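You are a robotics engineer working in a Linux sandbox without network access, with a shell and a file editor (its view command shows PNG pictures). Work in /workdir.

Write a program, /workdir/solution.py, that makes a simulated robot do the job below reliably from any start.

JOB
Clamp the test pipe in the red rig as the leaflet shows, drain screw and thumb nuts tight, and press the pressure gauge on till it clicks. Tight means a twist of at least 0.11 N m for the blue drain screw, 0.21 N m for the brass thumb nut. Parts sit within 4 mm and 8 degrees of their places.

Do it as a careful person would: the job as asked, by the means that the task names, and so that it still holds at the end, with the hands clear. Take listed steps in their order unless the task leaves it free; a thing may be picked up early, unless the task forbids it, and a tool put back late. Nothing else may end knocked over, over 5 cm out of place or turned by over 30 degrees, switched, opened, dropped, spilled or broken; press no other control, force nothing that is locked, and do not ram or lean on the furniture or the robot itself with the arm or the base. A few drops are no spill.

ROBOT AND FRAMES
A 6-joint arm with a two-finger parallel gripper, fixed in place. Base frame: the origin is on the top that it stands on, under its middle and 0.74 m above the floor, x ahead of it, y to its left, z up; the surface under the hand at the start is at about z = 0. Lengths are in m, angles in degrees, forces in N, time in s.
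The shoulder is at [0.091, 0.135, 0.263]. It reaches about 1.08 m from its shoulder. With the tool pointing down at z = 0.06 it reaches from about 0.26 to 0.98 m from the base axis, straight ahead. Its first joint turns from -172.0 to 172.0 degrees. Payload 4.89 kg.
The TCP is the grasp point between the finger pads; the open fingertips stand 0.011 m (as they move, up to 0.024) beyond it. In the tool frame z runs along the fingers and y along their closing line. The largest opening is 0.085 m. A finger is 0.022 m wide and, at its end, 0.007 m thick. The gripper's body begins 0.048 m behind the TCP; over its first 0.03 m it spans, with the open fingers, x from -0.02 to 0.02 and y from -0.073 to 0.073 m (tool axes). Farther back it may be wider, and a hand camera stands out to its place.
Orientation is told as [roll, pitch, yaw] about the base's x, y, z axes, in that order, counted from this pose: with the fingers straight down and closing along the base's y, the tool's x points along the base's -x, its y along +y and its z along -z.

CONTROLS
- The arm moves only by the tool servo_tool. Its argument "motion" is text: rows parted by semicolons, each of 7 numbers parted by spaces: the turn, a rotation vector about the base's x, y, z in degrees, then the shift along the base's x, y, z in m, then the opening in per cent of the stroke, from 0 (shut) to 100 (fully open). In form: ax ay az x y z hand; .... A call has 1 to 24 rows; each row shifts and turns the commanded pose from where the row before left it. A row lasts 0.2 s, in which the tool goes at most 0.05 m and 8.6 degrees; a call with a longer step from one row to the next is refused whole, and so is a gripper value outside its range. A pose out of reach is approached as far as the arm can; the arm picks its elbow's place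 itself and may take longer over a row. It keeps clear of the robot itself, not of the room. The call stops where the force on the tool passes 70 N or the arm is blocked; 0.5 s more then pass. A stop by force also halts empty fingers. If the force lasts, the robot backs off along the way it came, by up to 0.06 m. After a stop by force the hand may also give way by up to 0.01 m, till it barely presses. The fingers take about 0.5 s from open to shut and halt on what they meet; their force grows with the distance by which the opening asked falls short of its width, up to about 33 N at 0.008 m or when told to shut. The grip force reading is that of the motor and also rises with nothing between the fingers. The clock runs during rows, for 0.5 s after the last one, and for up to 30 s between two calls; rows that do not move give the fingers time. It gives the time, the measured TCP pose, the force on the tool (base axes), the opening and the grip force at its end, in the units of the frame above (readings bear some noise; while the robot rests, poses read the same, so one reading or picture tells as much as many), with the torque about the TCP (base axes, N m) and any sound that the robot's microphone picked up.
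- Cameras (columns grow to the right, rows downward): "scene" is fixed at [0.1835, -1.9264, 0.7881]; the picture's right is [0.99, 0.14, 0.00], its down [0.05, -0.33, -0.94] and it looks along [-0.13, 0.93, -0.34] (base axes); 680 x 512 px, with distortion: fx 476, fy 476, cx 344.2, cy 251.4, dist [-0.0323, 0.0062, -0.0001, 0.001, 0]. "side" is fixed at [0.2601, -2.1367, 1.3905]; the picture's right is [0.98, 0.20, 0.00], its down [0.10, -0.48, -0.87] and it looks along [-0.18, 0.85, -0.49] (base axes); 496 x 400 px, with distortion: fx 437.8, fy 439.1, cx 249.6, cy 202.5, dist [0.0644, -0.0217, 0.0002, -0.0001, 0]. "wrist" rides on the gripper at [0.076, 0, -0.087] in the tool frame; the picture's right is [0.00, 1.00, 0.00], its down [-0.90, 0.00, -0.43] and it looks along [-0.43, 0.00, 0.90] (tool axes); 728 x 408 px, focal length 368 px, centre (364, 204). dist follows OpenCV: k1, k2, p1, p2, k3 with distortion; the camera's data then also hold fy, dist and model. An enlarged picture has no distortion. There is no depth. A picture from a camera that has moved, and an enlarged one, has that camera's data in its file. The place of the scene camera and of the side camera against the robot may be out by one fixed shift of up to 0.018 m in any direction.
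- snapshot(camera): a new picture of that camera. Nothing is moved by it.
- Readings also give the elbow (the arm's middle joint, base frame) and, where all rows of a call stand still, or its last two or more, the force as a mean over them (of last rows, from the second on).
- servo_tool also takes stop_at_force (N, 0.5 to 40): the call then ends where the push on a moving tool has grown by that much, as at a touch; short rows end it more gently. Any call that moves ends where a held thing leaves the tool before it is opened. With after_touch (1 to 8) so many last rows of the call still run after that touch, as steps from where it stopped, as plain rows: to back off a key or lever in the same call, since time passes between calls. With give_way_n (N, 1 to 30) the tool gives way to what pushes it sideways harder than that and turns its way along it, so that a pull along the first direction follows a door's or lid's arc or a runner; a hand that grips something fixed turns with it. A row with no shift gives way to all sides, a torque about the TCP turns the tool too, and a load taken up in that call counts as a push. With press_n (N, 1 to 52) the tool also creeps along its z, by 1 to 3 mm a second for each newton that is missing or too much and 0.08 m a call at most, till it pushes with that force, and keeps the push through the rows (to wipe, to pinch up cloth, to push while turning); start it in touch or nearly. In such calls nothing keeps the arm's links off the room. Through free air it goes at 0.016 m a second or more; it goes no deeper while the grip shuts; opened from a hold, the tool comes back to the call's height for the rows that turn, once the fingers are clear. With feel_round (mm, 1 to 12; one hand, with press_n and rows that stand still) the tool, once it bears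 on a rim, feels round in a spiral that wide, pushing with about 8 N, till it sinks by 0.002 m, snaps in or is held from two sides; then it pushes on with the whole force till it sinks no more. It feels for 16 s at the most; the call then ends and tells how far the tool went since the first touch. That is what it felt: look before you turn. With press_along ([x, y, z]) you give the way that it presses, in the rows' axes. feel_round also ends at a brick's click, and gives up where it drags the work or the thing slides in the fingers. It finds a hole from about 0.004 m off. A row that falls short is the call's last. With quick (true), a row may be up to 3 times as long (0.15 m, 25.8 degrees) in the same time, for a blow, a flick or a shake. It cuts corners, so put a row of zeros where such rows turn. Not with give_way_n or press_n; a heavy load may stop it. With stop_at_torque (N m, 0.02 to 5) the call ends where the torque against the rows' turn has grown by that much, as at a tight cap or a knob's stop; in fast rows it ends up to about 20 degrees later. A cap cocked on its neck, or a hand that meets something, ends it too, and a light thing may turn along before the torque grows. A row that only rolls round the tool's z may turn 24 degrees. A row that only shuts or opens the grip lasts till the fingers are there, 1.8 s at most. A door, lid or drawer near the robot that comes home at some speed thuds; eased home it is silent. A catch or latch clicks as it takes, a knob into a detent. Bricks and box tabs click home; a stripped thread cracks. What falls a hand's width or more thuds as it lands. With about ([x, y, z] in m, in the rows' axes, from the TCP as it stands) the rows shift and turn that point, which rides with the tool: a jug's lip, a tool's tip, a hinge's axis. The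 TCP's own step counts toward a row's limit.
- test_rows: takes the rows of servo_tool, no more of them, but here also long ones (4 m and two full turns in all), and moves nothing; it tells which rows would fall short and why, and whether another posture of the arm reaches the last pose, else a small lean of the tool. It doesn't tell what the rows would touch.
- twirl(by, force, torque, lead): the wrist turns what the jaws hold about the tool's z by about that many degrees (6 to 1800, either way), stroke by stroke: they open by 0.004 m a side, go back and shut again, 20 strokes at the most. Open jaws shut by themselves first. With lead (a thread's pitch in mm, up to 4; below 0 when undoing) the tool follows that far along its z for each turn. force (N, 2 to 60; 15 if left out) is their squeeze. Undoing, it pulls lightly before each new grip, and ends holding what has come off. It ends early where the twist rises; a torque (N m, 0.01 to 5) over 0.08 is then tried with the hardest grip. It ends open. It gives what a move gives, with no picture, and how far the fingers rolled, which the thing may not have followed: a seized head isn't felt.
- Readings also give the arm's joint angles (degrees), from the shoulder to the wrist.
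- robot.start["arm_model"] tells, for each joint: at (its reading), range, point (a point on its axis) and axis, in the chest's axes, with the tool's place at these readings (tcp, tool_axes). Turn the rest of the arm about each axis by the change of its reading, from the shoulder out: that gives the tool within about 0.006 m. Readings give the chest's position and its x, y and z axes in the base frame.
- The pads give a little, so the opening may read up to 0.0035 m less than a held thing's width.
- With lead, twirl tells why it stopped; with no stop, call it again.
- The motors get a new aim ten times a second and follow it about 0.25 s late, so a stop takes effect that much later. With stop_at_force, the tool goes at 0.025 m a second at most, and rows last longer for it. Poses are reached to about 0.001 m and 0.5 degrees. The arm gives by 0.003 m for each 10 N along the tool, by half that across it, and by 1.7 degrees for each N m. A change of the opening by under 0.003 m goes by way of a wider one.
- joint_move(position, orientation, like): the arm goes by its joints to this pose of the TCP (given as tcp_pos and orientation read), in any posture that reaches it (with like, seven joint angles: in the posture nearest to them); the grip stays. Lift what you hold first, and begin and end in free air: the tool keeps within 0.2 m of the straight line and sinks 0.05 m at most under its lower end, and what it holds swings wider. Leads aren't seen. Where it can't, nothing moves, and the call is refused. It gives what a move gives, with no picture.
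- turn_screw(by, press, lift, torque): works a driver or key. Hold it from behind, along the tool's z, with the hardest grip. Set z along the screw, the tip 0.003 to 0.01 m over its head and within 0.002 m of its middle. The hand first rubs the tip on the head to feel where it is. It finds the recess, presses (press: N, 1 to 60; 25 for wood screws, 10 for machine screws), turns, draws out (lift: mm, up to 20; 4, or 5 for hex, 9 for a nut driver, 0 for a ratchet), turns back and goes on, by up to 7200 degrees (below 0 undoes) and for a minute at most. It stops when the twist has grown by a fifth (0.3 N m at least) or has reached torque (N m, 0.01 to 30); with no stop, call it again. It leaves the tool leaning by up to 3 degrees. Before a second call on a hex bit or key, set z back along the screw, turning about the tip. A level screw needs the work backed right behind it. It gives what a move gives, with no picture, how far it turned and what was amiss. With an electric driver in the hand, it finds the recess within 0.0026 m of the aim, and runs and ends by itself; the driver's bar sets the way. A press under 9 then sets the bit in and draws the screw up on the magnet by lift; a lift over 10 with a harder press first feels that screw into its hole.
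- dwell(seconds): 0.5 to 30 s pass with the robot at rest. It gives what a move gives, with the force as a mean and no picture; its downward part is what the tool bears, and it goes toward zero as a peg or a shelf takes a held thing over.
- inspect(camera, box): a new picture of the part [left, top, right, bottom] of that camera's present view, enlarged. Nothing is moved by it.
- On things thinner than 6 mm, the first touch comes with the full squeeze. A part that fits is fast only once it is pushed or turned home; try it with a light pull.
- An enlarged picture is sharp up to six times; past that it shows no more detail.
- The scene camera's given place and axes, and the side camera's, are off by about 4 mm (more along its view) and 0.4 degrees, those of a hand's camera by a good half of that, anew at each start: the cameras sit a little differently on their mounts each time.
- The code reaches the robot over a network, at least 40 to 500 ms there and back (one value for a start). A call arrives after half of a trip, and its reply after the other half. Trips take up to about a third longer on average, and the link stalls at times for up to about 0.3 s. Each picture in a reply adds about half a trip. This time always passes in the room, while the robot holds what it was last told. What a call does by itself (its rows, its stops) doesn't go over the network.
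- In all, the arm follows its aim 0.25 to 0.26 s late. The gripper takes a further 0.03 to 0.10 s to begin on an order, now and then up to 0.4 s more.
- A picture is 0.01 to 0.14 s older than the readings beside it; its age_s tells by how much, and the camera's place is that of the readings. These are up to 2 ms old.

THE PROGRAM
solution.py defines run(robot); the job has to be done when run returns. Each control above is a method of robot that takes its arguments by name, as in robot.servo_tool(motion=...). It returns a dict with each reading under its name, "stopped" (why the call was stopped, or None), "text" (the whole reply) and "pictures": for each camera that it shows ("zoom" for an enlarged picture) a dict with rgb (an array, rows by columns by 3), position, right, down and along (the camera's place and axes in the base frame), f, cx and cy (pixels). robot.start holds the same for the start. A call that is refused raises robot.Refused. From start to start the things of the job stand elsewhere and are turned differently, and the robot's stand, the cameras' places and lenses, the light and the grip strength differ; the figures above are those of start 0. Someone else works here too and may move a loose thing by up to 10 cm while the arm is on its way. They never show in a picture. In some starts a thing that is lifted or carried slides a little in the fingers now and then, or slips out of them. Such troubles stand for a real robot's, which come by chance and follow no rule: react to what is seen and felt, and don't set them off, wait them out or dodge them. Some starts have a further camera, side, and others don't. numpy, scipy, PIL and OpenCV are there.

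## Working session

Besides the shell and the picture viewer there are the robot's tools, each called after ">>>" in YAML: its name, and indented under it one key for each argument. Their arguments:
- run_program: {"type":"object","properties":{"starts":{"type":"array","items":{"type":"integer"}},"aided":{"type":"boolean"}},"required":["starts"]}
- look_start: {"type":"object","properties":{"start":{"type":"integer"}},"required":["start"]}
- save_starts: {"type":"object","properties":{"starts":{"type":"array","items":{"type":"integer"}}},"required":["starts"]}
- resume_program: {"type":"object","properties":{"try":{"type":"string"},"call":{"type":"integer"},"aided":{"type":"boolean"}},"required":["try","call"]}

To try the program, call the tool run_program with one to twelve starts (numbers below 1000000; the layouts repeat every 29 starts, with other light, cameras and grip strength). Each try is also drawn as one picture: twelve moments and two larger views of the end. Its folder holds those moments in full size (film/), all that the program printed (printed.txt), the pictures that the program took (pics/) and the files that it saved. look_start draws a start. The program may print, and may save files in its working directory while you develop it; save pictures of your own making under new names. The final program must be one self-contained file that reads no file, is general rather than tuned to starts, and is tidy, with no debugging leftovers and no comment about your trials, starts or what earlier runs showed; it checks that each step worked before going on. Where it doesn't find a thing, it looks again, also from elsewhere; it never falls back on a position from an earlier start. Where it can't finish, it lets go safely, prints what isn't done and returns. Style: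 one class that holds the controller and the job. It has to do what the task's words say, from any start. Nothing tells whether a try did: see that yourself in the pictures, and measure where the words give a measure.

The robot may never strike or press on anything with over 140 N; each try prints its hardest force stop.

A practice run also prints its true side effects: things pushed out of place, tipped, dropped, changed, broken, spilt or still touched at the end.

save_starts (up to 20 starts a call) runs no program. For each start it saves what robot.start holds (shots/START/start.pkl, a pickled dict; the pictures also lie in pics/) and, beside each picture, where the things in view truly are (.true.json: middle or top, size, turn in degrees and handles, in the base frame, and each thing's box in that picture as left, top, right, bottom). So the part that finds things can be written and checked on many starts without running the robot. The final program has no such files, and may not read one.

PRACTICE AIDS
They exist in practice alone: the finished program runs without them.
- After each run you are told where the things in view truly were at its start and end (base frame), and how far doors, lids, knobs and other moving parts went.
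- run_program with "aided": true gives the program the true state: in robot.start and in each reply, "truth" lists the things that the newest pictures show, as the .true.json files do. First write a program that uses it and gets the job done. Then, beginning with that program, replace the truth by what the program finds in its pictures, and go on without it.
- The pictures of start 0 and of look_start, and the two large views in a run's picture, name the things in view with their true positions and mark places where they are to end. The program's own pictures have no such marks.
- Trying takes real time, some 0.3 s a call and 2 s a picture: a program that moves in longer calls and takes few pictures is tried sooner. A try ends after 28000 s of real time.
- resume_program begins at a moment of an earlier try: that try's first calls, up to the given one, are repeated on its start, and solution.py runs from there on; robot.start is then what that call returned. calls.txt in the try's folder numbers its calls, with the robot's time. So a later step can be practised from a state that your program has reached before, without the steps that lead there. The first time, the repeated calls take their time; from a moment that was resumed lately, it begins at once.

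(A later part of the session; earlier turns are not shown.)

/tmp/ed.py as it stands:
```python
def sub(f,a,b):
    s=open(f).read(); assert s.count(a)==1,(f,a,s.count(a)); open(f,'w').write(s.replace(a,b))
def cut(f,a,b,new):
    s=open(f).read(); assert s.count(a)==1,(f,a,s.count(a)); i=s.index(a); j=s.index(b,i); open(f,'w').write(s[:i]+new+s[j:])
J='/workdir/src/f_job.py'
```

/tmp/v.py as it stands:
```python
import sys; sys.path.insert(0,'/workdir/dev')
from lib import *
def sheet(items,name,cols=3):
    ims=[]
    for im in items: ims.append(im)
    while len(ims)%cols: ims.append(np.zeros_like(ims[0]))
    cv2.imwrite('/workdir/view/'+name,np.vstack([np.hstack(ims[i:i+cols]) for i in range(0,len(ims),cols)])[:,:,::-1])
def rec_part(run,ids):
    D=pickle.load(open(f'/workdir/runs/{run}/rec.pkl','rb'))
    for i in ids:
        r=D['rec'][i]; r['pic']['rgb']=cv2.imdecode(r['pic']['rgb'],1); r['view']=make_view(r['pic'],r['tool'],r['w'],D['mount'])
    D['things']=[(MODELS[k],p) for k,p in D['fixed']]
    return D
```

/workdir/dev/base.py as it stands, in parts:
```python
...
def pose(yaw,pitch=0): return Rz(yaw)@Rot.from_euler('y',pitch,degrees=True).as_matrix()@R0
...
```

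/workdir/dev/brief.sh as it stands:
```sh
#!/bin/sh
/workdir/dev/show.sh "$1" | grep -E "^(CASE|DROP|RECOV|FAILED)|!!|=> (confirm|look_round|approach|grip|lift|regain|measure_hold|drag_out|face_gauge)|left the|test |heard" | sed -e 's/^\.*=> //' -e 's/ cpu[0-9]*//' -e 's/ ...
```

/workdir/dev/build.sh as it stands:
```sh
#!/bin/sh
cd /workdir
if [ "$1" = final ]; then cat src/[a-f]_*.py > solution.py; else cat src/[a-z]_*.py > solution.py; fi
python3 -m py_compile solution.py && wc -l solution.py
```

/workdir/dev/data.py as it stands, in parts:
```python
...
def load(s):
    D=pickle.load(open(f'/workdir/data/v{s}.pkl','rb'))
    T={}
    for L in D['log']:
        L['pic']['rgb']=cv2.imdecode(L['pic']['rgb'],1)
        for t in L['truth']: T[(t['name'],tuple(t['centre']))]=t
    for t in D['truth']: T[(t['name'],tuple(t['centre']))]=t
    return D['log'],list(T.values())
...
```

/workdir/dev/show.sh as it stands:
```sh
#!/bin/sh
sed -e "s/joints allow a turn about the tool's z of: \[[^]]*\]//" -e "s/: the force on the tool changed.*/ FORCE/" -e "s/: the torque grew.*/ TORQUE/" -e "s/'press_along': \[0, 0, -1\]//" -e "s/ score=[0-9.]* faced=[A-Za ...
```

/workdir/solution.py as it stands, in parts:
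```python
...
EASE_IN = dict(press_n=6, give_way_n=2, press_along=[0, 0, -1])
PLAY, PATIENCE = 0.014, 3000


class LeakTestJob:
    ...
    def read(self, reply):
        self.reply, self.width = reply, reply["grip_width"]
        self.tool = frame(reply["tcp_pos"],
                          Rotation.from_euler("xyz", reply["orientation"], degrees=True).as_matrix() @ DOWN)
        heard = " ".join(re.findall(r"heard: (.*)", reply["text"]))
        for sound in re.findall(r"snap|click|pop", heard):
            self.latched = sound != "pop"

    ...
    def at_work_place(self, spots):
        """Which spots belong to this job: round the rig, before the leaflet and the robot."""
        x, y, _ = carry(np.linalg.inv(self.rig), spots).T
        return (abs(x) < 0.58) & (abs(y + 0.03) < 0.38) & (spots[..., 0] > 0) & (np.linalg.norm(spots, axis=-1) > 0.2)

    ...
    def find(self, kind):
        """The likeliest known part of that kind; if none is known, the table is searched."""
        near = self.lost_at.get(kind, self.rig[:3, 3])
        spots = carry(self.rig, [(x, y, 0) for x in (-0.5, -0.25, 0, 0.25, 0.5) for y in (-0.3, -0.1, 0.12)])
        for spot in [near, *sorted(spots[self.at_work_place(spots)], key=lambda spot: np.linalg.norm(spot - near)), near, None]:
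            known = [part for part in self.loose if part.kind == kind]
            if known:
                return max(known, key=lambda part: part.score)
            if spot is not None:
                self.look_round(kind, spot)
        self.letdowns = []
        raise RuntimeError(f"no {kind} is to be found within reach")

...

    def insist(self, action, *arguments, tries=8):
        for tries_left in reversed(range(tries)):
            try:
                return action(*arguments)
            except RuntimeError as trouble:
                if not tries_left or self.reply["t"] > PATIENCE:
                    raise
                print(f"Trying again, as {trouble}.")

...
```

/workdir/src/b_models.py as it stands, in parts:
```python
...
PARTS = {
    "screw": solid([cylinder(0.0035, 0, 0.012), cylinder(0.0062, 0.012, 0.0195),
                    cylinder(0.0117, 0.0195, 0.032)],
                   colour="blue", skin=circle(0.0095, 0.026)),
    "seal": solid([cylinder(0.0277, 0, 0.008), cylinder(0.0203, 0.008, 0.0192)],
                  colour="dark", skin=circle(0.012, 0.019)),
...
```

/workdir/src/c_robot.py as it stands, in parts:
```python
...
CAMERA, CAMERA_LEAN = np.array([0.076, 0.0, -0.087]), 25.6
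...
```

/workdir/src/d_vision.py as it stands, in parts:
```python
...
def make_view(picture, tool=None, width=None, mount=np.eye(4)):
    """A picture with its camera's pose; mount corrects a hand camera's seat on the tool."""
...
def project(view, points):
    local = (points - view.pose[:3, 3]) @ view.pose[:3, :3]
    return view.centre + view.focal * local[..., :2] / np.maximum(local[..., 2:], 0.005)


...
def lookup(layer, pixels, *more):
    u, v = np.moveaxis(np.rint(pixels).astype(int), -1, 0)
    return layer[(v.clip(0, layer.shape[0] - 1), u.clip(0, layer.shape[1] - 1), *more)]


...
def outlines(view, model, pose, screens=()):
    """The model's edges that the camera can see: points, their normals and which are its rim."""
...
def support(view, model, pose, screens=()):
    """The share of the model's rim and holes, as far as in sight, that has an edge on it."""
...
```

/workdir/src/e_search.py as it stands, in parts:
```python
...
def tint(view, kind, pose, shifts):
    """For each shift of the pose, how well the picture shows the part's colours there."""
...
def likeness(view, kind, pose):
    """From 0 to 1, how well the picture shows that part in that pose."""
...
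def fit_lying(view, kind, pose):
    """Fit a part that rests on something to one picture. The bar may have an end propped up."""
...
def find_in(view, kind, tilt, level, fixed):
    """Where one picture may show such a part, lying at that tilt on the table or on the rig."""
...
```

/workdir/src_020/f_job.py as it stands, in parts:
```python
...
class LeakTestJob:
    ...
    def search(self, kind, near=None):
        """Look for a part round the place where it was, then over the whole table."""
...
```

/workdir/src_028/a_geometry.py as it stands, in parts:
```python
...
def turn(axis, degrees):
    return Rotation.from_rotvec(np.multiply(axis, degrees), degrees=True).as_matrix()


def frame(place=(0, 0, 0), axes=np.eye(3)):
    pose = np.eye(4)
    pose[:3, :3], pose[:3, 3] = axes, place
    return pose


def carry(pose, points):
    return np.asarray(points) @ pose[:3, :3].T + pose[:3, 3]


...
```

```bash
cd /workdir && python3 - <<'E'
exec(open('/tmp/ed.py').read())
sub(J,'''        for spot in [near, *sorted(spots[self.at_work_place(spots)], key=lambda spot: np.linalg.norm(spot - near)), near, None]:
''','''        spots = sorted(spots[self.at_work_place(spots)], key=lambda spot: np.linalg.norm(spot - near))
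        for spot in [near, *spots, near, None]:
''')
sub(J,'''PLAY, PATIENCE = 0.014, 3000
''','''PLAY, PATIENCE = 0.014, 3000
TROUBLES = (RuntimeError, ValueError, cv2.error)
''')
sub(J,'''            except RuntimeError as trouble:
                if not tries_left''','''            except TROUBLES as trouble:
                if not tries_left''')
sub(J,'''        except RuntimeError as trouble:
            print(f"Stopped''','''        except TROUBLES as trouble:
            print(f"Stopped''')
sub(J,'''        except RuntimeError as trouble:
            print(f"The hand''','''        except TROUBLES as trouble:
            print(f"The hand''')
sub(J,'''    def insist(self, action, *arguments, tries=8):
''','''    def insist(self, action, *arguments, tries=8):
        """Do something anew when it goes amiss, so many times at most."""
''')
E
dev/build.sh final; rm -rf src_032; cp -r src src_032; tail -42 solution.py
```

```text
1587 solution.py
    def insist(self, action, *arguments, tries=8):
        """Do something anew when it goes amiss, so many times at most."""
        for tries_left in reversed(range(tries)):
            try:
                return action(*arguments)
            except TROUBLES as trouble:
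                if not tries_left or self.reply["t"] > PATIENCE:
                    raise
                print(f"Trying again, as {trouble}.")

    def stand_down(self):
        """Put down what the hand still holds and lift the open hand clear."""
        try:
            if self.held:
                self.set_aside()
        except RuntimeError:
            self.rise(-self.tool[2, 3], stride=0.005, stop_at_force=4)
        self.held = None
        self.set_fingers(min(self.width + PLAY, STROKE))
        self.move(lifted(self.tool, max(self.tool[2, 3], 0.33)))

    def run(self):
        todo = [list(steps) for _, steps in groupby(STEPS, lambda step: step.kind)]
        try:
            self.insist(self.survey, tries=2)
            while todo:
                for step in todo[0]:
                    self.insist(self.fit_part, step)
                if todo[0][0].kind in TWISTS:
                    self.insist(self.tighten, todo[0], tries=3)
                todo.pop(0)
            print("The pipe is clamped and the gauge is on.")
        except TROUBLES as trouble:
            print(f"Stopped, as {trouble}. Not done: {', '.join(steps[0].kind for steps in todo)}.")
        try:
            self.insist(self.stand_down, tries=2)
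        except TROUBLES as trouble:
            print(f"The hand is not clear, as {trouble}.")


def run(robot):
    LeakTestJob(robot).run()
```

>>> run_program:
  starts: [100,101,102,103,104,105,106,107,108,109]

```text
start 100: the program ran to its end; ended at 872 s after 414 calls; force stops 0; side effects: none; picture: runs/032_start100/film.png
truly, at the start (base frame, m): black seal middle [0.443, -0.086, 0.01], turned -110.0 degrees; test pipe middle [0.313, -0.155, 0.04], turned 162.0 degrees; orange plug middle [0.566, -0.021, 0.026], turned -49.0 degrees; clamp bar middle [0.736, -0.334, 0.006], turned 51.0 degrees; black washer middle [0.911, -0.368, 0.004], turned 64.0 degrees; black washer middle [0.648, -0.406, 0.004], turned -56.0 degrees; blue drain screw middle [0.528, 0.04, 0.017], turned 11.0 degrees; brass thumb nut middle [0.716, -0.263, 0.008], turned -142.0 degrees; brass thumb nut middle [0.674, -0.082, 0.008], turned 96.0 degrees; pressure gauge middle [0.624, -0.335, 0.039], turned 145.0 degrees
truly, at the end (base frame, m): black seal middle [0.572, -0.233, 0.026], turned 117.0 degrees; test pipe middle [0.572, -0.233, 0.064], turned 153.0 degrees; orange plug middle [0.572, -0.233, 0.118], turned -69.0 degrees; clamp bar middle [0.573, -0.234, 0.118], turned -45.0 degrees; black washer middle [0.532, -0.192, 0.128], turned 70.0 degrees; black washer middle [0.613, -0.274, 0.128], turned 20.0 degrees; blue drain screw middle [0.523, -0.283, 0.036], turned 142.0 degrees; brass thumb nut middle [0.532, -0.192, 0.14], turned -24.0 degrees; brass thumb nut middle [0.614, -0.274, 0.14], turned -34.0 degrees; pressure gauge middle [0.572, -0.233, 0.169], turned -45.0 degrees; leaflet middle [0.789, -0.002, 0.133], turned -46.0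 degrees
Trying again, as the screw has left the fingers.
screw: tight at 0.21 N m
Trying again, as the washer has left the fingers.
nut: tight at 0.27 and 0.30 N m
The pipe is clamped and the gauge is on.

start 101: the program ran to its end; ended at 794 s after 443 calls; force stops 0; side effects: none; picture: runs/032_start101/film.png
truly, at the start (base frame, m): black seal middle [0.349, -0.596, 0.01], turned -65.0 degrees; test pipe middle [0.309, -0.236, 0.04], turned 4.0 degrees; orange plug middle [0.198, -0.279, 0.026], turned 104.0 degrees; clamp bar middle [0.487, -0.372, 0.016], turned -61.0 degrees; black washer middle [0.49, -0.438, 0.004], turned -141.0 degrees; black washer middle [0.556, -0.53, 0.004], turned 135.0 degrees; blue drain screw middle [0.329, -0.091, 0.017], turned -52.0 degrees; brass thumb nut middle [0.637, -0.485, 0.008], turned 163.0 degrees; brass thumb nut middle [0.589, -0.346, 0.008], turned 180.0 degrees; pressure gauge middle [0.499, -0.257, 0.039], turned -63.0 degrees; leaflet middle [0.525, -0.079, 0.133], turned -45.0 degrees
truly, at the end (base frame, m): black seal middle [0.361, -0.375, 0.026], turned 118.0 degrees; test pipe middle [0.36, -0.376, 0.064], turned 24.0 degrees; orange plug middle [0.36, -0.375, 0.118], turned 129.0 degrees; clamp bar middle [0.36, -0.375, 0.117], turned -46.0 degrees; black washer middle [0.401, -0.416, 0.127], turned -158.0 degrees; black washer middle [0.319, -0.334, 0.127], turned 93.0 degrees; blue drain screw middle [0.311, -0.424, 0.036], turned 123.0 degrees; brass thumb nut middle [0.32, -0.334, 0.139], turned -35.0 degrees; brass thumb nut middle [0.402, -0.416, 0.139], turned -101.0 degrees; pressure gauge middle [0.36, -0.375, 0.168], turned -45.0 degrees; leaflet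 middle [0.525, -0.079, 0.133], turned -45.0 degrees
screw: tight at 0.17 N m
nut: tight at 0.32 and 0.33 N m
The pipe is clamped and the gauge is on.

start 102: the program ran to its end; ended at 861 s after 459 calls; force stops 0; side effects: none; picture: runs/032_start102/film.png
truly, at the start (base frame, m): black seal middle [0.233, -0.299, 0.01], turned -27.0 degrees; test pipe middle [0.256, -0.092, 0.04], turned -13.0 degrees; orange plug middle [0.393, -0.254, 0.026], turned -118.0 degrees; clamp bar middle [0.53, -0.193, 0.012], turned 123.0 degrees; black washer middle [0.62, -0.643, 0.004], turned 114.0 degrees; black washer middle [0.696, -0.371, 0.004], turned -46.0 degrees; blue drain screw middle [0.318, -0.218, 0.017], turned -67.0 degrees; brass thumb nut middle [0.734, -0.466, 0.008], turned -19.0 degrees; brass thumb nut middle [0.402, -0.558, 0.008], turned 155.0 degrees; pressure gauge middle [0.582, -0.51, 0.039], turned 20.0 degrees
truly, at the end (base frame, m): black seal middle [0.502, -0.375, 0.026], turned 168.0 degrees; test pipe middle [0.503, -0.375, 0.064], turned -150.0 degrees; orange plug middle [0.502, -0.375, 0.118], turned 25.0 degrees; clamp bar middle [0.501, -0.375, 0.117], turned 135.0 degrees; black washer middle [0.542, -0.416, 0.128], turned 108.0 degrees; black washer middle [0.46, -0.334, 0.127], turned -79.0 degrees; blue drain screw middle [0.453, -0.424, 0.036], turned -172.0 degrees; brass thumb nut middle [0.461, -0.334, 0.139], turned -133.0 degrees; brass thumb nut middle [0.543, -0.416, 0.14], turned -121.0 degrees; pressure gauge middle [0.502, -0.375, 0.168], turned -46.0 degrees; leaflet middle [0.761, -0.188, 0.133], turned -47.0 degrees
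screw: tight at 0.17 N m
nut: tight at 0.28 and 0.29 N m
The pipe is clamped and the gauge is on.

start 103: the program ran to its end; ended at 1565 s after 849 calls; force stops 0; side effects: none; picture: runs/032_start103/film.png
truly, at the start (base frame, m): black seal middle [0.477, 0.056, 0.01], turned 90.0 degrees; test pipe middle [0.531, -0.12, 0.04], turned -25.0 degrees; orange plug middle [0.528, -0.341, 0.026], turned 144.0 degrees; clamp bar middle [0.898, 0.005, 0.006], turned 165.0 degrees; black washer middle [0.919, -0.137, 0.004], turned 45.0 degrees; black washer middle [0.827, -0.09, 0.004], turned 123.0 degrees; blue drain screw middle [0.404, -0.193, 0.017], turned -69.0 degrees; brass thumb nut middle [1.028, -0.179, 0.008], turned -92.0 degrees; brass thumb nut middle [1.072, -0.081, 0.008], turned -16.0 degrees; pressure gauge middle [0.858, -0.193, 0.039], turned 143.0 degrees; leaflet middle [0.748, 0.188, 0.133], turned 4.0 degrees
truly, at the end (base frame, m): black seal middle [0.671, -0.11, 0.026], turned -178.0 degrees; test pipe middle [0.671, -0.11, 0.064], turned -3.0 degrees; orange plug middle [0.671, -0.11, 0.118], turned 174.0 degrees; clamp bar middle [0.671, -0.111, 0.117], turned 180.0 degrees; black washer middle [0.728, -0.111, 0.128], turned 15.0 degrees; black washer middle [0.612, -0.111, 0.127], turned 125.0 degrees; blue drain screw middle [0.67, -0.18, 0.036], turned -168.0 degrees; brass thumb nut middle [0.612, -0.11, 0.139], turned 33.0 degrees; brass thumb nut middle [0.728, -0.11, 0.14], turned -174.0 degrees; pressure gauge middle [0.671, -0.11, 0.168], turned 0.0 degrees; leaflet middle [0.748, 0.188, 0.133], turned 4.0 degrees
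screw: tight at 0.48 N m
Trying again, as the seal has left the fingers.
Trying again, as no bar is to be found within reach.
Trying again, as no bar is to be found within reach.
Trying again, as no bar is to be found within reach.
nut: tight at 0.28 and 0.33 N m
The pipe is clamped and the gauge is on.

start 104: the program ran to its end; ended at 885 s after 473 calls; force stops 0; side effects: none; picture: runs/032_start104/film.png
truly, at the start (base frame, m): black seal middle [0.497, -0.565, 0.01], turned -17.0 degrees; test pipe middle [0.342, -0.706, 0.04], turned -157.0 degrees; orange plug middle [0.222, -0.645, 0.026], turned -157.0 degrees; clamp bar middle [0.155, -0.375, 0.012], turned 106.0 degrees; black washer middle [0.435, -0.205, 0.004], turned -159.0 degrees; black washer middle [0.302, -0.617, 0.004], turned -63.0 degrees; blue drain screw middle [0.259, -0.822, 0.017], turned -155.0 degrees; brass thumb nut middle [0.185, -0.12, 0.008], turned 31.0 degrees; brass thumb nut middle [0.459, -0.39, 0.008], turned 133.0 degrees; pressure gauge middle [0.275, -0.278, 0.039], turned -85.0 degrees; leaflet middle [-0.002, -0.505, 0.133], turned 92.0 degrees
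truly, at the end (base frame, m): black seal middle [0.31, -0.48, 0.026], turned -7.0 degrees; test pipe middle [0.31, -0.481, 0.064], turned 170.0 degrees; orange plug middle [0.31, -0.481, 0.118], turned -147.0 degrees; clamp bar middle [0.311, -0.48, 0.117], turned 90.0 degrees; black washer middle [0.311, -0.422, 0.127], turned 163.0 degrees; blue drain screw middle [0.38, -0.48, 0.036], turned -147.0 degrees; brass thumb nut middle [0.31, -0.422, 0.139], turned -96.0 degrees; brass thumb nut middle [0.31, -0.538, 0.139], turned -18.0 degrees; pressure gauge middle [0.31, -0.481, 0.168], turned 90.0 degrees; leaflet middle [-0.002, -0.505, 0.133], turned 92.0 degrees
screw: tight at 0.19 N m
nut: tight at 0.28 and 0.37 N m
The pipe is clamped and the gauge is on.

start 105: the program ran to its end; ended at 887 s after 461 calls; force stops 0; side effects: none; picture: runs/032_start105/film.png
truly, at the start (base frame, m): black seal middle [0.27, -0.344, 0.01], turned 138.0 degrees; test pipe middle [0.359, -0.076, 0.04], turned 132.0 degrees; orange plug middle [0.346, -0.284, 0.026], turned -146.0 degrees; clamp bar middle [0.513, -0.364, 0.018], turned -45.0 degrees; black washer middle [0.535, -0.314, 0.004], turned -20.0 degrees; black washer middle [0.651, -0.576, 0.004], turned -157.0 degrees; blue drain screw middle [0.161, -0.383, 0.017], turned 12.0 degrees; brass thumb nut middle [0.27, -0.472, 0.008], turned -21.0 degrees; brass thumb nut middle [0.566, -0.607, 0.008], turned 105.0 degrees; pressure gauge middle [0.663, -0.48, 0.039], turned 33.0 degrees
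truly, at the end (base frame, m): black seal middle [0.431, -0.446, 0.026], turned 139.0 degrees; test pipe middle [0.431, -0.446, 0.064], turned 127.0 degrees; orange plug middle [0.43, -0.446, 0.118], turned -144.0 degrees; clamp bar middle [0.43, -0.446, 0.117], turned -45.0 degrees; black washer middle [0.472, -0.486, 0.128], turned -132.0 degrees; black washer middle [0.39, -0.404, 0.127], turned -179.0 degrees; blue drain screw middle [0.382, -0.495, 0.036], turned -103.0 degrees; brass thumb nut middle [0.39, -0.404, 0.139], turned -127.0 degrees; brass thumb nut middle [0.472, -0.486, 0.139], turned -43.0 degrees; pressure gauge middle [0.43, -0.446, 0.168], turned -45.0 degrees; leaflet middle [0.64, -0.225, 0.133], turned -46.0 degrees
screw: tight at 0.17 N m
nut: tight at 0.40 and 0.38 N m
The pipe is clamped and the gauge is on.

start 106: the program ran to its end; ended at 818 s after 374 calls; force stops 0; side effects: none; picture: runs/032_start106/film.png
truly, at the start (base frame, m): black seal middle [0.567, 0.047, 0.01], turned -124.0 degrees; test pipe middle [0.485, -0.211, 0.04], turned 155.0 degrees; orange plug middle [0.663, -0.113, 0.026], turned -44.0 degrees; clamp bar middle [0.7, -0.515, 0.006], turned -128.0 degrees; black washer middle [0.73, -0.566, 0.004], turned 144.0 degrees; blue drain screw middle [0.732, -0.136, 0.017], turned 111.0 degrees; brass thumb nut middle [0.664, -0.645, 0.008], turned -62.0 degrees; brass thumb nut middle [0.568, -0.458, 0.008], turned -170.0 degrees; pressure gauge middle [0.793, -0.534, 0.039], turned -14.0 degrees
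truly, at the end (base frame, m): black seal middle [0.643, -0.304, 0.026], turned 81.0 degrees; test pipe middle [0.644, -0.304, 0.064], turned 129.0 degrees; orange plug middle [0.644, -0.304, 0.118], turned -62.0 degrees; clamp bar middle [0.645, -0.304, 0.118], turned -45.0 degrees; black washer middle [0.684, -0.344, 0.128], turned 90.0 degrees; blue drain screw middle [0.594, -0.353, 0.036], turned 8.0 degrees; brass thumb nut middle [0.685, -0.345, 0.14], turned -99.0 degrees; brass thumb nut middle [0.603, -0.263, 0.14], turned -39.0 degrees; pressure gauge middle [0.644, -0.304, 0.169], turned -45.0 degrees; leaflet middle [0.871, -0.078, 0.133], turned -46.0 degrees
screw: tight at 0.18 N m
nut: tight at 0.29 and 0.35 N m
The pipe is clamped and the gauge is on.

start 107: the program ran to its end; ended at 852 s after 442 calls; force stops 0; side effects: none; picture: runs/032_start107/film.png
truly, at the start (base frame, m): black seal middle [0.353, 0.013, 0.01], turned 163.0 degrees; test pipe middle [0.262, 0.085, 0.04], turned 171.0 degrees; orange plug middle [0.217, 0.257, 0.026], turned 28.0 degrees; clamp bar middle [0.507, 0.497, 0.006], turned 137.0 degrees; black washer middle [0.308, 0.307, 0.004], turned -106.0 degrees; black washer middle [0.523, 0.148, 0.004], turned -39.0 degrees; blue drain screw middle [0.601, 0.139, 0.017], turned 150.0 degrees; brass thumb nut middle [0.577, 0.503, 0.008], turned -132.0 degrees; brass thumb nut middle [0.619, 0.308, 0.008], turned 130.0 degrees; pressure gauge middle [0.473, 0.423, 0.039], turned -2.0 degrees; leaflet middle [0.22, 0.515, 0.133], turned 45.0 degrees
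truly, at the end (base frame, m): black seal middle [0.445, 0.291, 0.026], turned 25.0 degrees; test pipe middle [0.445, 0.291, 0.064], turned 77.0 degrees; orange plug middle [0.445, 0.291, 0.118], turned 154.0 degrees; clamp bar middle [0.445, 0.29, 0.118], turned -135.0 degrees; black washer middle [0.404, 0.248, 0.128], turned -143.0 degrees; black washer middle [0.487, 0.33, 0.128], turned -15.0 degrees; blue drain screw middle [0.495, 0.24, 0.036], turned -14.0 degrees; brass thumb nut middle [0.404, 0.249, 0.14], turned -96.0 degrees; brass thumb nut middle [0.486, 0.331, 0.14], turned 131.0 degrees; pressure gauge middle [0.445, 0.291, 0.169], turned 45.0 degrees; leaflet middle [0.22, 0.515, 0.133], turned 45.0 degrees
screw: tight at 0.17 N m
nut: tight at 0.27 and 0.27 N m
The pipe is clamped and the gauge is on.

start 108: the program ran to its end; ended at 1553 s after 956 calls; force stops 0; side effects: none; picture: runs/032_start108/film.png
truly, at the start (base frame, m): black seal middle [0.223, -0.544, 0.01], turned -65.0 degrees; test pipe middle [0.144, -0.248, 0.04], turned -53.0 degrees; orange plug middle [0.325, -0.296, 0.026], turned -144.0 degrees; clamp bar middle [0.652, -0.614, 0.013], turned -51.0 degrees; black washer middle [0.369, -0.212, 0.004], turned 165.0 degrees; blue drain screw middle [0.28, -0.381, 0.017], turned -145.0 degrees; brass thumb nut middle [0.47, -0.629, 0.008], turned 99.0 degrees; brass thumb nut middle [0.552, -0.541, 0.008], turned 106.0 degrees; pressure gauge middle [0.649, -0.503, 0.039], turned 150.0 degrees; leaflet middle [0.61, -0.233, 0.133], turned -45.0 degrees
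truly, at the end (base frame, m): black seal middle [0.397, -0.481, 0.026], turned 138.0 degrees; test pipe middle [0.398, -0.481, 0.064], turned -20.0 degrees; orange plug middle [0.397, -0.48, 0.118], turned -150.0 degrees; clamp bar middle [0.395, -0.48, 0.117], turned -46.0 degrees; blue drain screw middle [0.347, -0.53, 0.036], turned 80.0 degrees; brass thumb nut middle [0.437, -0.522, 0.139], turned -163.0 degrees; brass thumb nut middle [0.355, -0.44, 0.139], turned -123.0 degrees; pressure gauge middle [0.397, -0.48, 0.168], turned -45.0 degrees; leaflet middle [0.61, -0.233, 0.133], turned -45.0 degrees
screw: tight at 0.30 N m
Trying again, as the nut doesn't get tight.
nut: tight at 0.26 and 0.31 N m
The pipe is clamped and the gauge is on.

start 109: the program ran to its end; ended at 1380 s after 836 calls; force stops 0; side effects: none; picture: runs/032_start109/film.png
truly, at the start (base frame, m): black seal middle [0.263, -0.453, 0.01], turned -44.0 degrees; test pipe middle [0.382, -0.367, 0.04], turned -116.0 degrees; orange plug middle [0.397, -0.169, 0.026], turned 117.0 degrees; clamp bar middle [0.714, -0.432, 0.006], turned 49.0 degrees; black washer middle [0.844, -0.214, 0.004], turned -25.0 degrees; black washer middle [0.596, -0.124, 0.004], turned 105.0 degrees; blue drain screw middle [0.416, -0.501, 0.017], turned -172.0 degrees; brass thumb nut middle [0.597, -0.473, 0.008], turned 126.0 degrees; brass thumb nut middle [0.898, -0.193, 0.008], turned -179.0 degrees; pressure gauge middle [0.744, -0.293, 0.039], turned 134.0 degrees; leaflet middle [0.52, 0.009, 0.133], turned 0.0 degrees
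truly, at the end (base frame, m): black seal middle [0.52, -0.31, 0.026], turned -175.0 degrees; test pipe middle [0.52, -0.31, 0.064], turned -59.0 degrees; orange plug middle [0.52, -0.31, 0.118], turned 124.0 degrees; clamp bar middle [0.52, -0.31, 0.117], turned 179.0 degrees; black washer middle [0.461, -0.31, 0.127], turned -153.0 degrees; black washer middle [0.578, -0.311, 0.127], turned -14.0 degrees; blue drain screw middle [0.52, -0.38, 0.036], turned 50.0 degrees; brass thumb nut middle [0.462, -0.31, 0.139], turned 42.0 degrees; brass thumb nut middle [0.578, -0.31, 0.139], turned -48.0 degrees; pressure gauge middle [0.52, -0.31, 0.168], turned 0.0 degrees; leaflet middle [0.52, 0.009, 0.133], turned 0.0 degrees
screw: tight at 0.17 N m
Trying again, as the nut doesn't get tight.
nut: tight at 0.28 and 0.28 N m
The pipe is clamped and the gauge is on.
```

```bash
cd /workdir; ls runs/032_start109 | head; ls runs/032_start109/pics | wc -l; wc -l runs/032_start109/calls.txt; sed -n '400,420p' runs/032_start109/calls.txt | cut -c1-330
```

```text
calls.txt
film
film.png
pics
printed.txt
solution.py
96
836 runs/032_start109/calls.txt
400 790.9 s servo_tool
401 792.8 s servo_tool
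402 794.8 s servo_tool
403 797.0 s servo_tool
404 798.1 s servo_tool
405 799.3 s servo_tool
406 800.5 s dwell
407 801.6 s servo_tool
408 802.7 s servo_tool
409 803.8 s servo_tool
410 805.0 s servo_tool
411 806.3 s servo_tool
412 807.4 s servo_tool
413 808.5 s servo_tool
414 809.7 s servo_tool
415 810.8 s servo_tool
416 811.9 s servo_tool
417 813.1 s servo_tool
418 813.5 s test_rows
419 816.0 s servo_tool
420 817.7 s servo_tool
```

View /workdir/runs/032_start109/film.png

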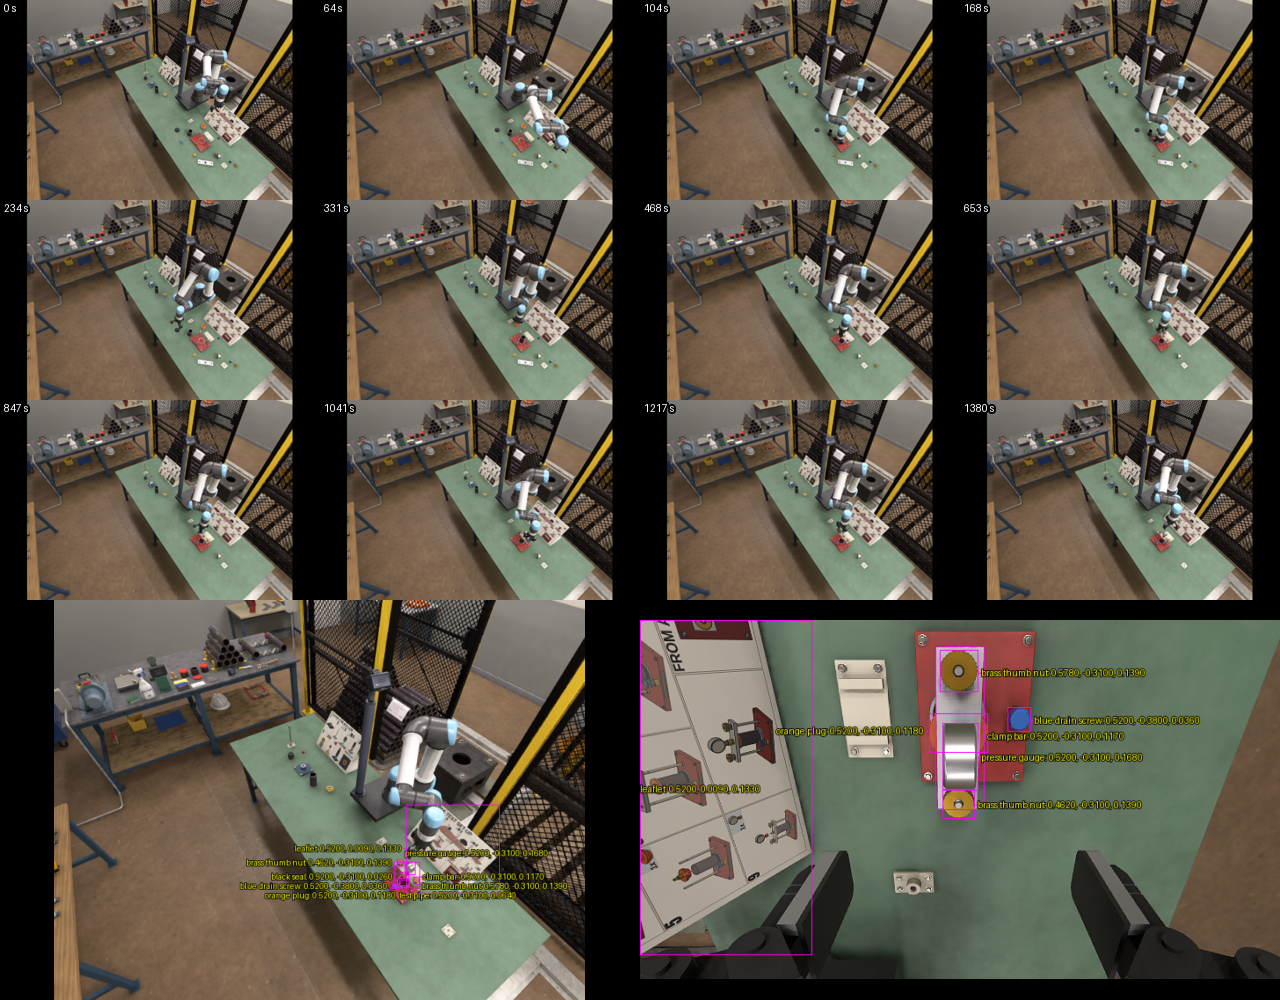

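```bash
cd /workdir && cp solution.py dev/final_032.py && dev/build.sh && tail -1 solution.py
```

```text
1702 solution.py
MODE = "job"
```

>>> run_program:
  starts: [103,108,109]
  aided: true

```text
start 103: the program ran to its end; ended at 923 s after 479 calls; force stops 0; side effects: none; picture: runs/033_start103/film.png
truly, at the start (base frame, m): black seal middle [0.477, 0.056, 0.01], turned 90.0 degrees; test pipe middle [0.531, -0.12, 0.04], turned -25.0 degrees; orange plug middle [0.528, -0.341, 0.026], turned 144.0 degrees; clamp bar middle [0.898, 0.005, 0.006], turned 165.0 degrees; black washer middle [0.919, -0.137, 0.004], turned 45.0 degrees; black washer middle [0.827, -0.09, 0.004], turned 123.0 degrees; blue drain screw middle [0.404, -0.193, 0.017], turned -69.0 degrees; brass thumb nut middle [1.028, -0.179, 0.008], turned -92.0 degrees; brass thumb nut middle [1.072, -0.081, 0.008], turned -16.0 degrees; pressure gauge middle [0.858, -0.193, 0.039], turned 143.0 degrees; leaflet middle [0.748, 0.188, 0.133], turned 4.0 degrees
truly, at the end (base frame, m): black seal middle [0.671, -0.11, 0.026], turned 17.0 degrees; test pipe middle [0.671, -0.11, 0.064], turned -6.0 degrees; orange plug middle [0.671, -0.11, 0.118], turned 176.0 degrees; clamp bar middle [0.671, -0.11, 0.117], turned 179.0 degrees; black washer middle [0.728, -0.111, 0.127], turned 4.0 degrees; black washer middle [0.612, -0.111, 0.127], turned 126.0 degrees; blue drain screw middle [0.67, -0.18, 0.036], turned -169.0 degrees; brass thumb nut middle [0.612, -0.11, 0.139], turned 3.0 degrees; brass thumb nut middle [0.728, -0.11, 0.139], turned 154.0 degrees; pressure gauge middle [0.671, -0.11, 0.168], turned 0.0 degrees; leaflet middle [0.748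, 0.188, 0.133], turned 4.0 degrees
screw: tight at 0.22 N m
Trying again, as the seal has left the fingers.
nut: tight at 0.32 and 0.30 N m
The pipe is clamped and the gauge is on.
calls 479 pictures 54 t 923.3 cpu 57 MB 336

start 108: the program ran to its end; ended at 1160 s after 678 calls; force stops 0; side effects: none; picture: runs/033_start108/film.png
truly, at the start (base frame, m): black seal middle [0.223, -0.544, 0.01], turned -65.0 degrees; test pipe middle [0.144, -0.248, 0.04], turned -53.0 degrees; orange plug middle [0.325, -0.296, 0.026], turned -144.0 degrees; clamp bar middle [0.652, -0.614, 0.013], turned -51.0 degrees; black washer middle [0.369, -0.212, 0.004], turned 165.0 degrees; blue drain screw middle [0.28, -0.381, 0.017], turned -145.0 degrees; brass thumb nut middle [0.47, -0.629, 0.008], turned 99.0 degrees; brass thumb nut middle [0.552, -0.541, 0.008], turned 106.0 degrees; pressure gauge middle [0.649, -0.503, 0.039], turned 150.0 degrees; leaflet middle [0.61, -0.233, 0.133], turned -45.0 degrees
truly, at the end (base frame, m): black seal middle [0.397, -0.481, 0.026], turned 138.0 degrees; test pipe middle [0.397, -0.481, 0.064], turned -20.0 degrees; orange plug middle [0.396, -0.481, 0.118], turned -152.0 degrees; clamp bar middle [0.395, -0.481, 0.117], turned -45.0 degrees; blue drain screw middle [0.347, -0.53, 0.036], turned 77.0 degrees; brass thumb nut middle [0.437, -0.522, 0.139], turned -67.0 degrees; brass thumb nut middle [0.355, -0.44, 0.139], turned 47.0 degrees; pressure gauge middle [0.396, -0.481, 0.168], turned -45.0 degrees; leaflet middle [0.61, -0.233, 0.133], turned -45.0 degrees
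screw: tight at 0.21 N m
nut: tight at 0.26 and 0.29 N m
The pipe is clamped and the gauge is on.
calls 678 pictures 45 t 1159.6 cpu 56 MB 310

start 109: the program ran to its end; ended at 1290 s after 773 calls; force stops 0; side effects: none; picture: runs/033_start109/film.png
truly, at the start (base frame, m): black seal middle [0.263, -0.453, 0.01], turned -44.0 degrees; test pipe middle [0.382, -0.367, 0.04], turned -116.0 degrees; orange plug middle [0.397, -0.169, 0.026], turned 117.0 degrees; clamp bar middle [0.714, -0.432, 0.006], turned 49.0 degrees; black washer middle [0.844, -0.214, 0.004], turned -25.0 degrees; black washer middle [0.596, -0.124, 0.004], turned 105.0 degrees; blue drain screw middle [0.416, -0.501, 0.017], turned -172.0 degrees; brass thumb nut middle [0.597, -0.473, 0.008], turned 126.0 degrees; brass thumb nut middle [0.898, -0.193, 0.008], turned -179.0 degrees; pressure gauge middle [0.744, -0.293, 0.039], turned 134.0 degrees; leaflet middle [0.52, 0.009, 0.133], turned 0.0 degrees
truly, at the end (base frame, m): black seal middle [0.52, -0.311, 0.026], turned -174.0 degrees; test pipe middle [0.52, -0.311, 0.064], turned -61.0 degrees; orange plug middle [0.52, -0.311, 0.118], turned 97.0 degrees; clamp bar middle [0.519, -0.31, 0.117], turned 179.0 degrees; black washer middle [0.461, -0.31, 0.127], turned -153.0 degrees; black washer middle [0.578, -0.311, 0.127], turned -12.0 degrees; blue drain screw middle [0.52, -0.38, 0.036], turned 49.0 degrees; brass thumb nut middle [0.462, -0.31, 0.139], turned 47.0 degrees; brass thumb nut middle [0.578, -0.31, 0.139], turned -43.0 degrees; pressure gauge middle [0.52, -0.311, 0.168], turned 0.0 degrees; leaflet middle [0.52, 0.009, 0.133], turned 0.0 degrees
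screw: tight at 0.18 N m
Trying again, as the nut doesn't get tight.
nut: tight at 0.30 and 0.30 N m
The pipe is clamped and the gauge is on.
calls 773 pictures 41 t 1290.3 cpu 58 MB 326
```

```bash
cd /workdir && for s in 108 109; do grep -E "=> twist" runs/033_start$s/log.txt | awk '{printf "%s ", $3}'; echo; done; python3 - <<'E'
import re
L=open('/workdir/runs/033_start109/log.txt').read().split('\n')
idx=[i for i,l in enumerate(L) if re.match(r'\.*twist \{kind=nut',l)]
for a in idx[4:8]:
    out=[]
    for l in L[a+1:]:
        if '=> twist' in l: out.append(l.split()[2]); break
        m=re.search(r't\d+ (\w+).*j ([-\d.]+) F (\[.*?\]) T (\[.*?\]) w([\d.]+) g(\d+)',l)
        if m: out.append('%s j%s Tz%.2f w%s g%s'%(m[1],m[2],eval(m[4])[2],m[5],m[6])+(' STOP' if 'stopped' in l else ''))
    print(' | '.join(out[-18:])); print()
E
```

```text
0.225 0.210 0.130 0.000 0.225 0.100 0.200 0.030 0.230 0.220 0.240 0.220 0.230 0.190 0.270 0.210 0.250 0.265 0.260 0.290 
0.245 0.185 0.000 0.310 0.230 0.280 0.220 0.295 0.230 0.260 0.200 0.290 0.230 0.320 0.230 0.255 0.250 0.290 0.210 0.310 0.215 0.310 0.240 0.305 0.120 0.335 0.210 0.340 0.210 0.310 0.295 0.295 
servo8 j-160.8 Tz0.02 w41.5 g0 | servo6 j-160.8 Tz-0.04 w41.5 g0 | servo4 j-164.8 Tz0.00 w30.2 g20 | servo24 j-154.1 Tz-0.21 w28.9 g20 STOP | servo2 j-151.9 Tz0.27 w29.2 g19 | dwell j-151.7 Tz0.11 w29.2 g20 | servo2 j-148.9 Tz0.25 w29.7 g20 | servo2 j-146.0 Tz0.25 w29.7 g20 | servo2 j-142.8 Tz0.18 w29.7 g20 | servo2 j-139.8 Tz0.18 w29.9 g19 | servo2 j-136.6 Tz0.19 w29.9 g20 | servo2 j-133.7 Tz0.17 w29.9 g20 | servo2 j-130.7 Tz0.12 w29.5 g19 | servo2 j-127.8 Tz0.06 w29.5 g20 | servo2 j-124.4 Tz0.01 w29.3 g20 | servo2 j-121.7 Tz0.21 w29.0 g20 | servo2 j-119.0 Tz0.22 w29.4 g19 | 0.220

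servo1 j-118.4 Tz0.02 w42.4 g0 | servo8 j-119.0 Tz0.01 w42.4 g0 | servo5 j-118.4 Tz0.02 w42.4 g0 | servo6 j-165.4 Tz0.00 w28.7 g20 | servo24 j-164.4 Tz0.02 w29.2 g19 STOP | servo2 j-162.0 Tz0.33 w29.2 g20 | dwell j-162.0 Tz0.26 w29.2 g20 | 0.295

servo4 j-164.8 Tz0.03 w30.1 g20 | servo24 j-149.4 Tz-0.06 w29.2 g20 STOP | servo2 j-147.1 Tz0.26 w29.2 g20 | dwell j-146.8 Tz0.13 w29.2 g20 | servo2 j-143.9 Tz0.22 w29.5 g20 | servo2 j-140.7 Tz0.21 w29.5 g20 | servo2 j-137.6 Tz0.18 w29.9 g20 | servo2 j-134.8 Tz0.17 w29.9 g20 | servo2 j-131.6 Tz0.14 w29.9 g19 | servo2 j-128.8 Tz0.10 w29.9 g20 | servo2 j-125.7 Tz0.11 w29.3 g20 | servo2 j-122.5 Tz0.02 w29.3 g20 | servo2 j-119.9 Tz0.14 w29.3 g20 | servo2 j-116.9 Tz0.30 w29.3 g19 | dwell j-116.6 Tz0.12 w29.3 g20 | servo2 j-114.2 Tz0.32 w29.3 g20 | dwell j-113.9 Tz0.14 w29.3 g20 | 0.230

servo1 j-113.4 Tz0.03 w42.7 g0 | servo8 j-113.6 Tz0.00 w42.7 g0 | servo6 j-113.7 Tz0.00 w42.7 g0 | servo6 j-165.4 Tz0.04 w28.8 g20 | servo24 j-163.9 Tz-0.02 w29.3 g20 STOP | servo2 j-161.7 Tz0.28 w29.3 g20 | dwell j-161.6 Tz0.24 w29.3 g20 | 0.260
```

```bash
cd /workdir && ls runs/032_start103/pics | grep png | tr '\n' ' ' | sed 's/_wrist.png//g'; echo; cat runs/032_start103/pics/$(ls runs/032_start103/pics | grep json | sed -n 12p); echo; dev/brief.sh runs/033_start103/log.txt 160 | grep -B2 -A6 "bar"; grep -A14 "=> survey" runs/033_start103/log.txt | cut -c1-120
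```

```text
000_scene.png 000_side.png 000 003 006 008 011 013 019 023 027 030 036 048 127 131 143 146 149 161 171 174 178 187 192 195 204 209 213 221 227 230 233 236 240 243 246 249 253 256 259 262 266 269 272 275 279 282 285 288 291 294 298 301 304 307 310 313 316 320 324 327 330 333 336 340 343 346 349 352 356 360 363 366 369 372 375 379 382 385 388 391 394 398 401 404 407 410 413 416 420 423 426 429 432 435 438 441 444 448 452 455 458 461 464 467 470 473 477 480 484 487 490 493 496 499 503 506 509 512 515 518 521 525 528 531 534 537 540 543 546 549 553 556 559 562 565 568 571 574 578 581 584 588 591 594 597 600 603 606 610 613 616 620 623 631 636 639 647 653 656 665 670 673 681 709 719 727 737 881 882 886 889 892 901 909 
{"position": [0.951, -0.0088, 0.4596], "right": [0.9063, -0.4227, 0.0036], "down": [-0.4227, -0.9063, -0.004], "along": [0.005, 0.002, -1.0], "f": 367.9, "cx": 364.0, "cy": 204.0, "age_s": 0.032}
regain False
hold width=0.040 cost=0.021} direct
confirm True {bar (898 6 0)y165 t0.4} TRUE [((898 5 0) 165 0)]
hold width=0.040 cost=0.000} direct
grip False
hold width=0.040 cost=0.500} direct
look_round None TRUE [((989 16 0) 164 0)]
confirm False {bar (898 6 0)y165 t0.4} TRUE [((989 16 0) 164 0)]
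look_round None TRUE [((989 16 0) 164 0)]
look_round None {bar (990 16 0)y163 t0.7}[1] TRUE [((989 16 0) 164 0)]
hold width=0.040 cost=1.026} direct
confirm True {bar (990 16 0)y164 t0.8} TRUE [((989 16 0) 164 0)]
hold width=0.040 cost=1.001} direct
grip True
lift True
measure_hold None in tool (-25 0 25) tilt -0 was (-25 0 24) base (671 -110 171)y180 t0 TRUE [((671 -111 171) -180 1)]
regain False
hold width=0.021 cost=0.094} direct
=> survey None       {kind=screw pose=(405.1 -191.3 0.0)y-0 t0.0 score=0.620 faced=False}
      {kind=seal pose=(478.8 56.9 0.0)y-0 t0.0 score=0.851 faced=False}
      {kind=pipe pose=(532.5 -119.3 0.0)y2 t0.0 score=0.762 faced=False}
      {kind=plug pose=(529.0 -340.3 0.1)y-0 t0.0 score=0.622 faced=False}
      {kind=bar pose=(899.5 5.8 0.5)y165 t0.4 score=0.472 faced=False}
      {kind=washer pose=(828.2 -89.4 0.0)y-1 t0.0 score=0.860 faced=False}
      {kind=washer pose=(920.5 -136.6 0.0)y-0 t0.0 score=0.854 faced=False}
      {kind=nut pose=(1029.8 -178.6 0.0)y-0 t0.0 score=0.780 faced=False}
      {kind=nut pose=(1073.5 -79.8 0.0)y-1 t0.0 score=0.369 faced=False}
      {kind=gauge pose=(859.5 -191.1 0.0)y143 t0.0 score=0.521 faced=False}
 rig (671.0 -109.4 -0.0)y-0 t0.0 leaflet (746.4 190.5 -0.0)y4 t0.0 mount (1.8 0.5 1.0) cpu18
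fit_part {kind=screw}
.regain {kind=screw}
.=> regain False  cpu18
.fetch screw [36] -165
```

```bash
cd /workdir && export OMP_NUM_THREADS=1 OPENBLAS_NUM_THREADS=1 && cat > /tmp/c.py <<'E'
exec(open('/tmp/v.py').read())
import json
D=rec_part('033_start103',[]); ims=[]
bar=frame((0.989,0.016,0),turn(Z,164))
def pic(n):
    j=json.load(open(f'/workdir/runs/032_start103/pics/{n:03d}_wrist.json')); j['rgb']=cv2.imread(f'/workdir/runs/032_start103/pics/{n:03d}_wrist.png')[:,:,::-1].copy()
    A=np.array([j[k] for k in('right','down','along')]).T; Rt=A@np.array([[0,1,0],[-0.9018,0,-0.4321],[-0.4321,0,0.9018]]); 
    tool=frame(np.array(j['position'])-Rt@CAMERA,Rotation.from_matrix(Rt).as_matrix()); return j,make_view(j,tool,0.085,D['mount'])
for n in (209,213,221,227,230,233,236,240,243,246,249,253,256):
    j,v=pic(n); p=fit_lying(v,'bar',bar); L=outlines(v,PARTS['bar'],p)
    sk=project(v,carry(p,PARTS['bar'].skin))
    print(n,p[:3,3],'share %.2f like %.2f sup %.2f tint %.2f'%(L.share,likeness(v,'bar',p),support(v,PARTS['bar'],p),tint(v,'bar',p,np.zeros((1,3)))[0]),np.median(lookup(v.image,sk),axis=0),[(f.pose[:3,3],round(f.score,2)) for f in find_in(v,'bar',0,0,D['things'][:2])])
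    if n in (213,221,227,230,233,236): ims.append(cv2.resize(j['rgb'],None,fx=0.8,fy=0.8))
sheet(ims,'s.png')
E
python3 /tmp/c.py | sed 's/np.float64//g'
```

```text
209 [0.989 0.016 0.   ] share 0.00 like 0.00 sup 0.00 tint 0.00 [35.1865 38.1394 38.8212] []
213 [ 0.989  0.016 -0.   ] share 0.00 like 0.00 sup 0.00 tint 0.00 [104.1858 131.691  120.2966] []
221 [0.989 0.016 0.   ] share 0.00 like 0.00 sup 0.00 tint 0.12 [37.6963 41.6575 42.2553] []
227 [0.989 0.016 0.   ] share 0.06 like 0.00 sup 0.00 tint 0.12 [39.3668 42.9845 43.3167] []
230 [0.9908 0.0229 0.0003] share 1.00 like 0.00 sup 0.12 tint 0.00 [116.53  148.865 137.721] []
233 [0.9889 0.0235 0.0091] share 1.00 like 0.00 sup 0.12 tint 0.00 [109.4768 143.5796 130.7727] [(array([ 0.8989,  0.0059, -0.0001]), (1.0))]
236 [0.9908 0.023  0.0004] share 1.00 like 0.00 sup 0.11 tint 0.00 [115.5001 146.7084 136.6526] [(array([0.8985, 0.0059, 0.0006]), (0.94))]
240 [0.9909 0.0231 0.0002] share 1.00 like 0.00 sup 0.12 tint 0.00 [117.0956 149.2926 138.8127] []
243 [ 0.9908  0.0229 -0.    ] share 1.00 like 0.00 sup 0.12 tint 0.00 [ 96.8221 127.5221 115.9346] [(array([0.8991, 0.0058, 0.    ]), (1.0))]
246 [0.9908 0.0229 0.0004] share 1.00 like 0.00 sup 0.12 tint 0.00 [113.3965 144.7696 134.3086] [(array([0.8989, 0.0059, 0.0005]), (1.0))]
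249 [0.9908 0.0228 0.0003] share 1.00 like 0.00 sup 0.12 tint 0.00 [113.7265 145.135  134.752 ] []
253 [0.98   0.0258 0.0186] share 1.00 like 0.00 sup 0.14 tint 0.00 [109.7933 143.7607 130.7356] [(array([ 0.8991,  0.0058, -0.0001]), (1.0))]
256 [0.9908 0.0229 0.0004] share 1.00 like 0.00 sup 0.11 tint 0.00 [124.0273 158.0095 147.2561] []
```

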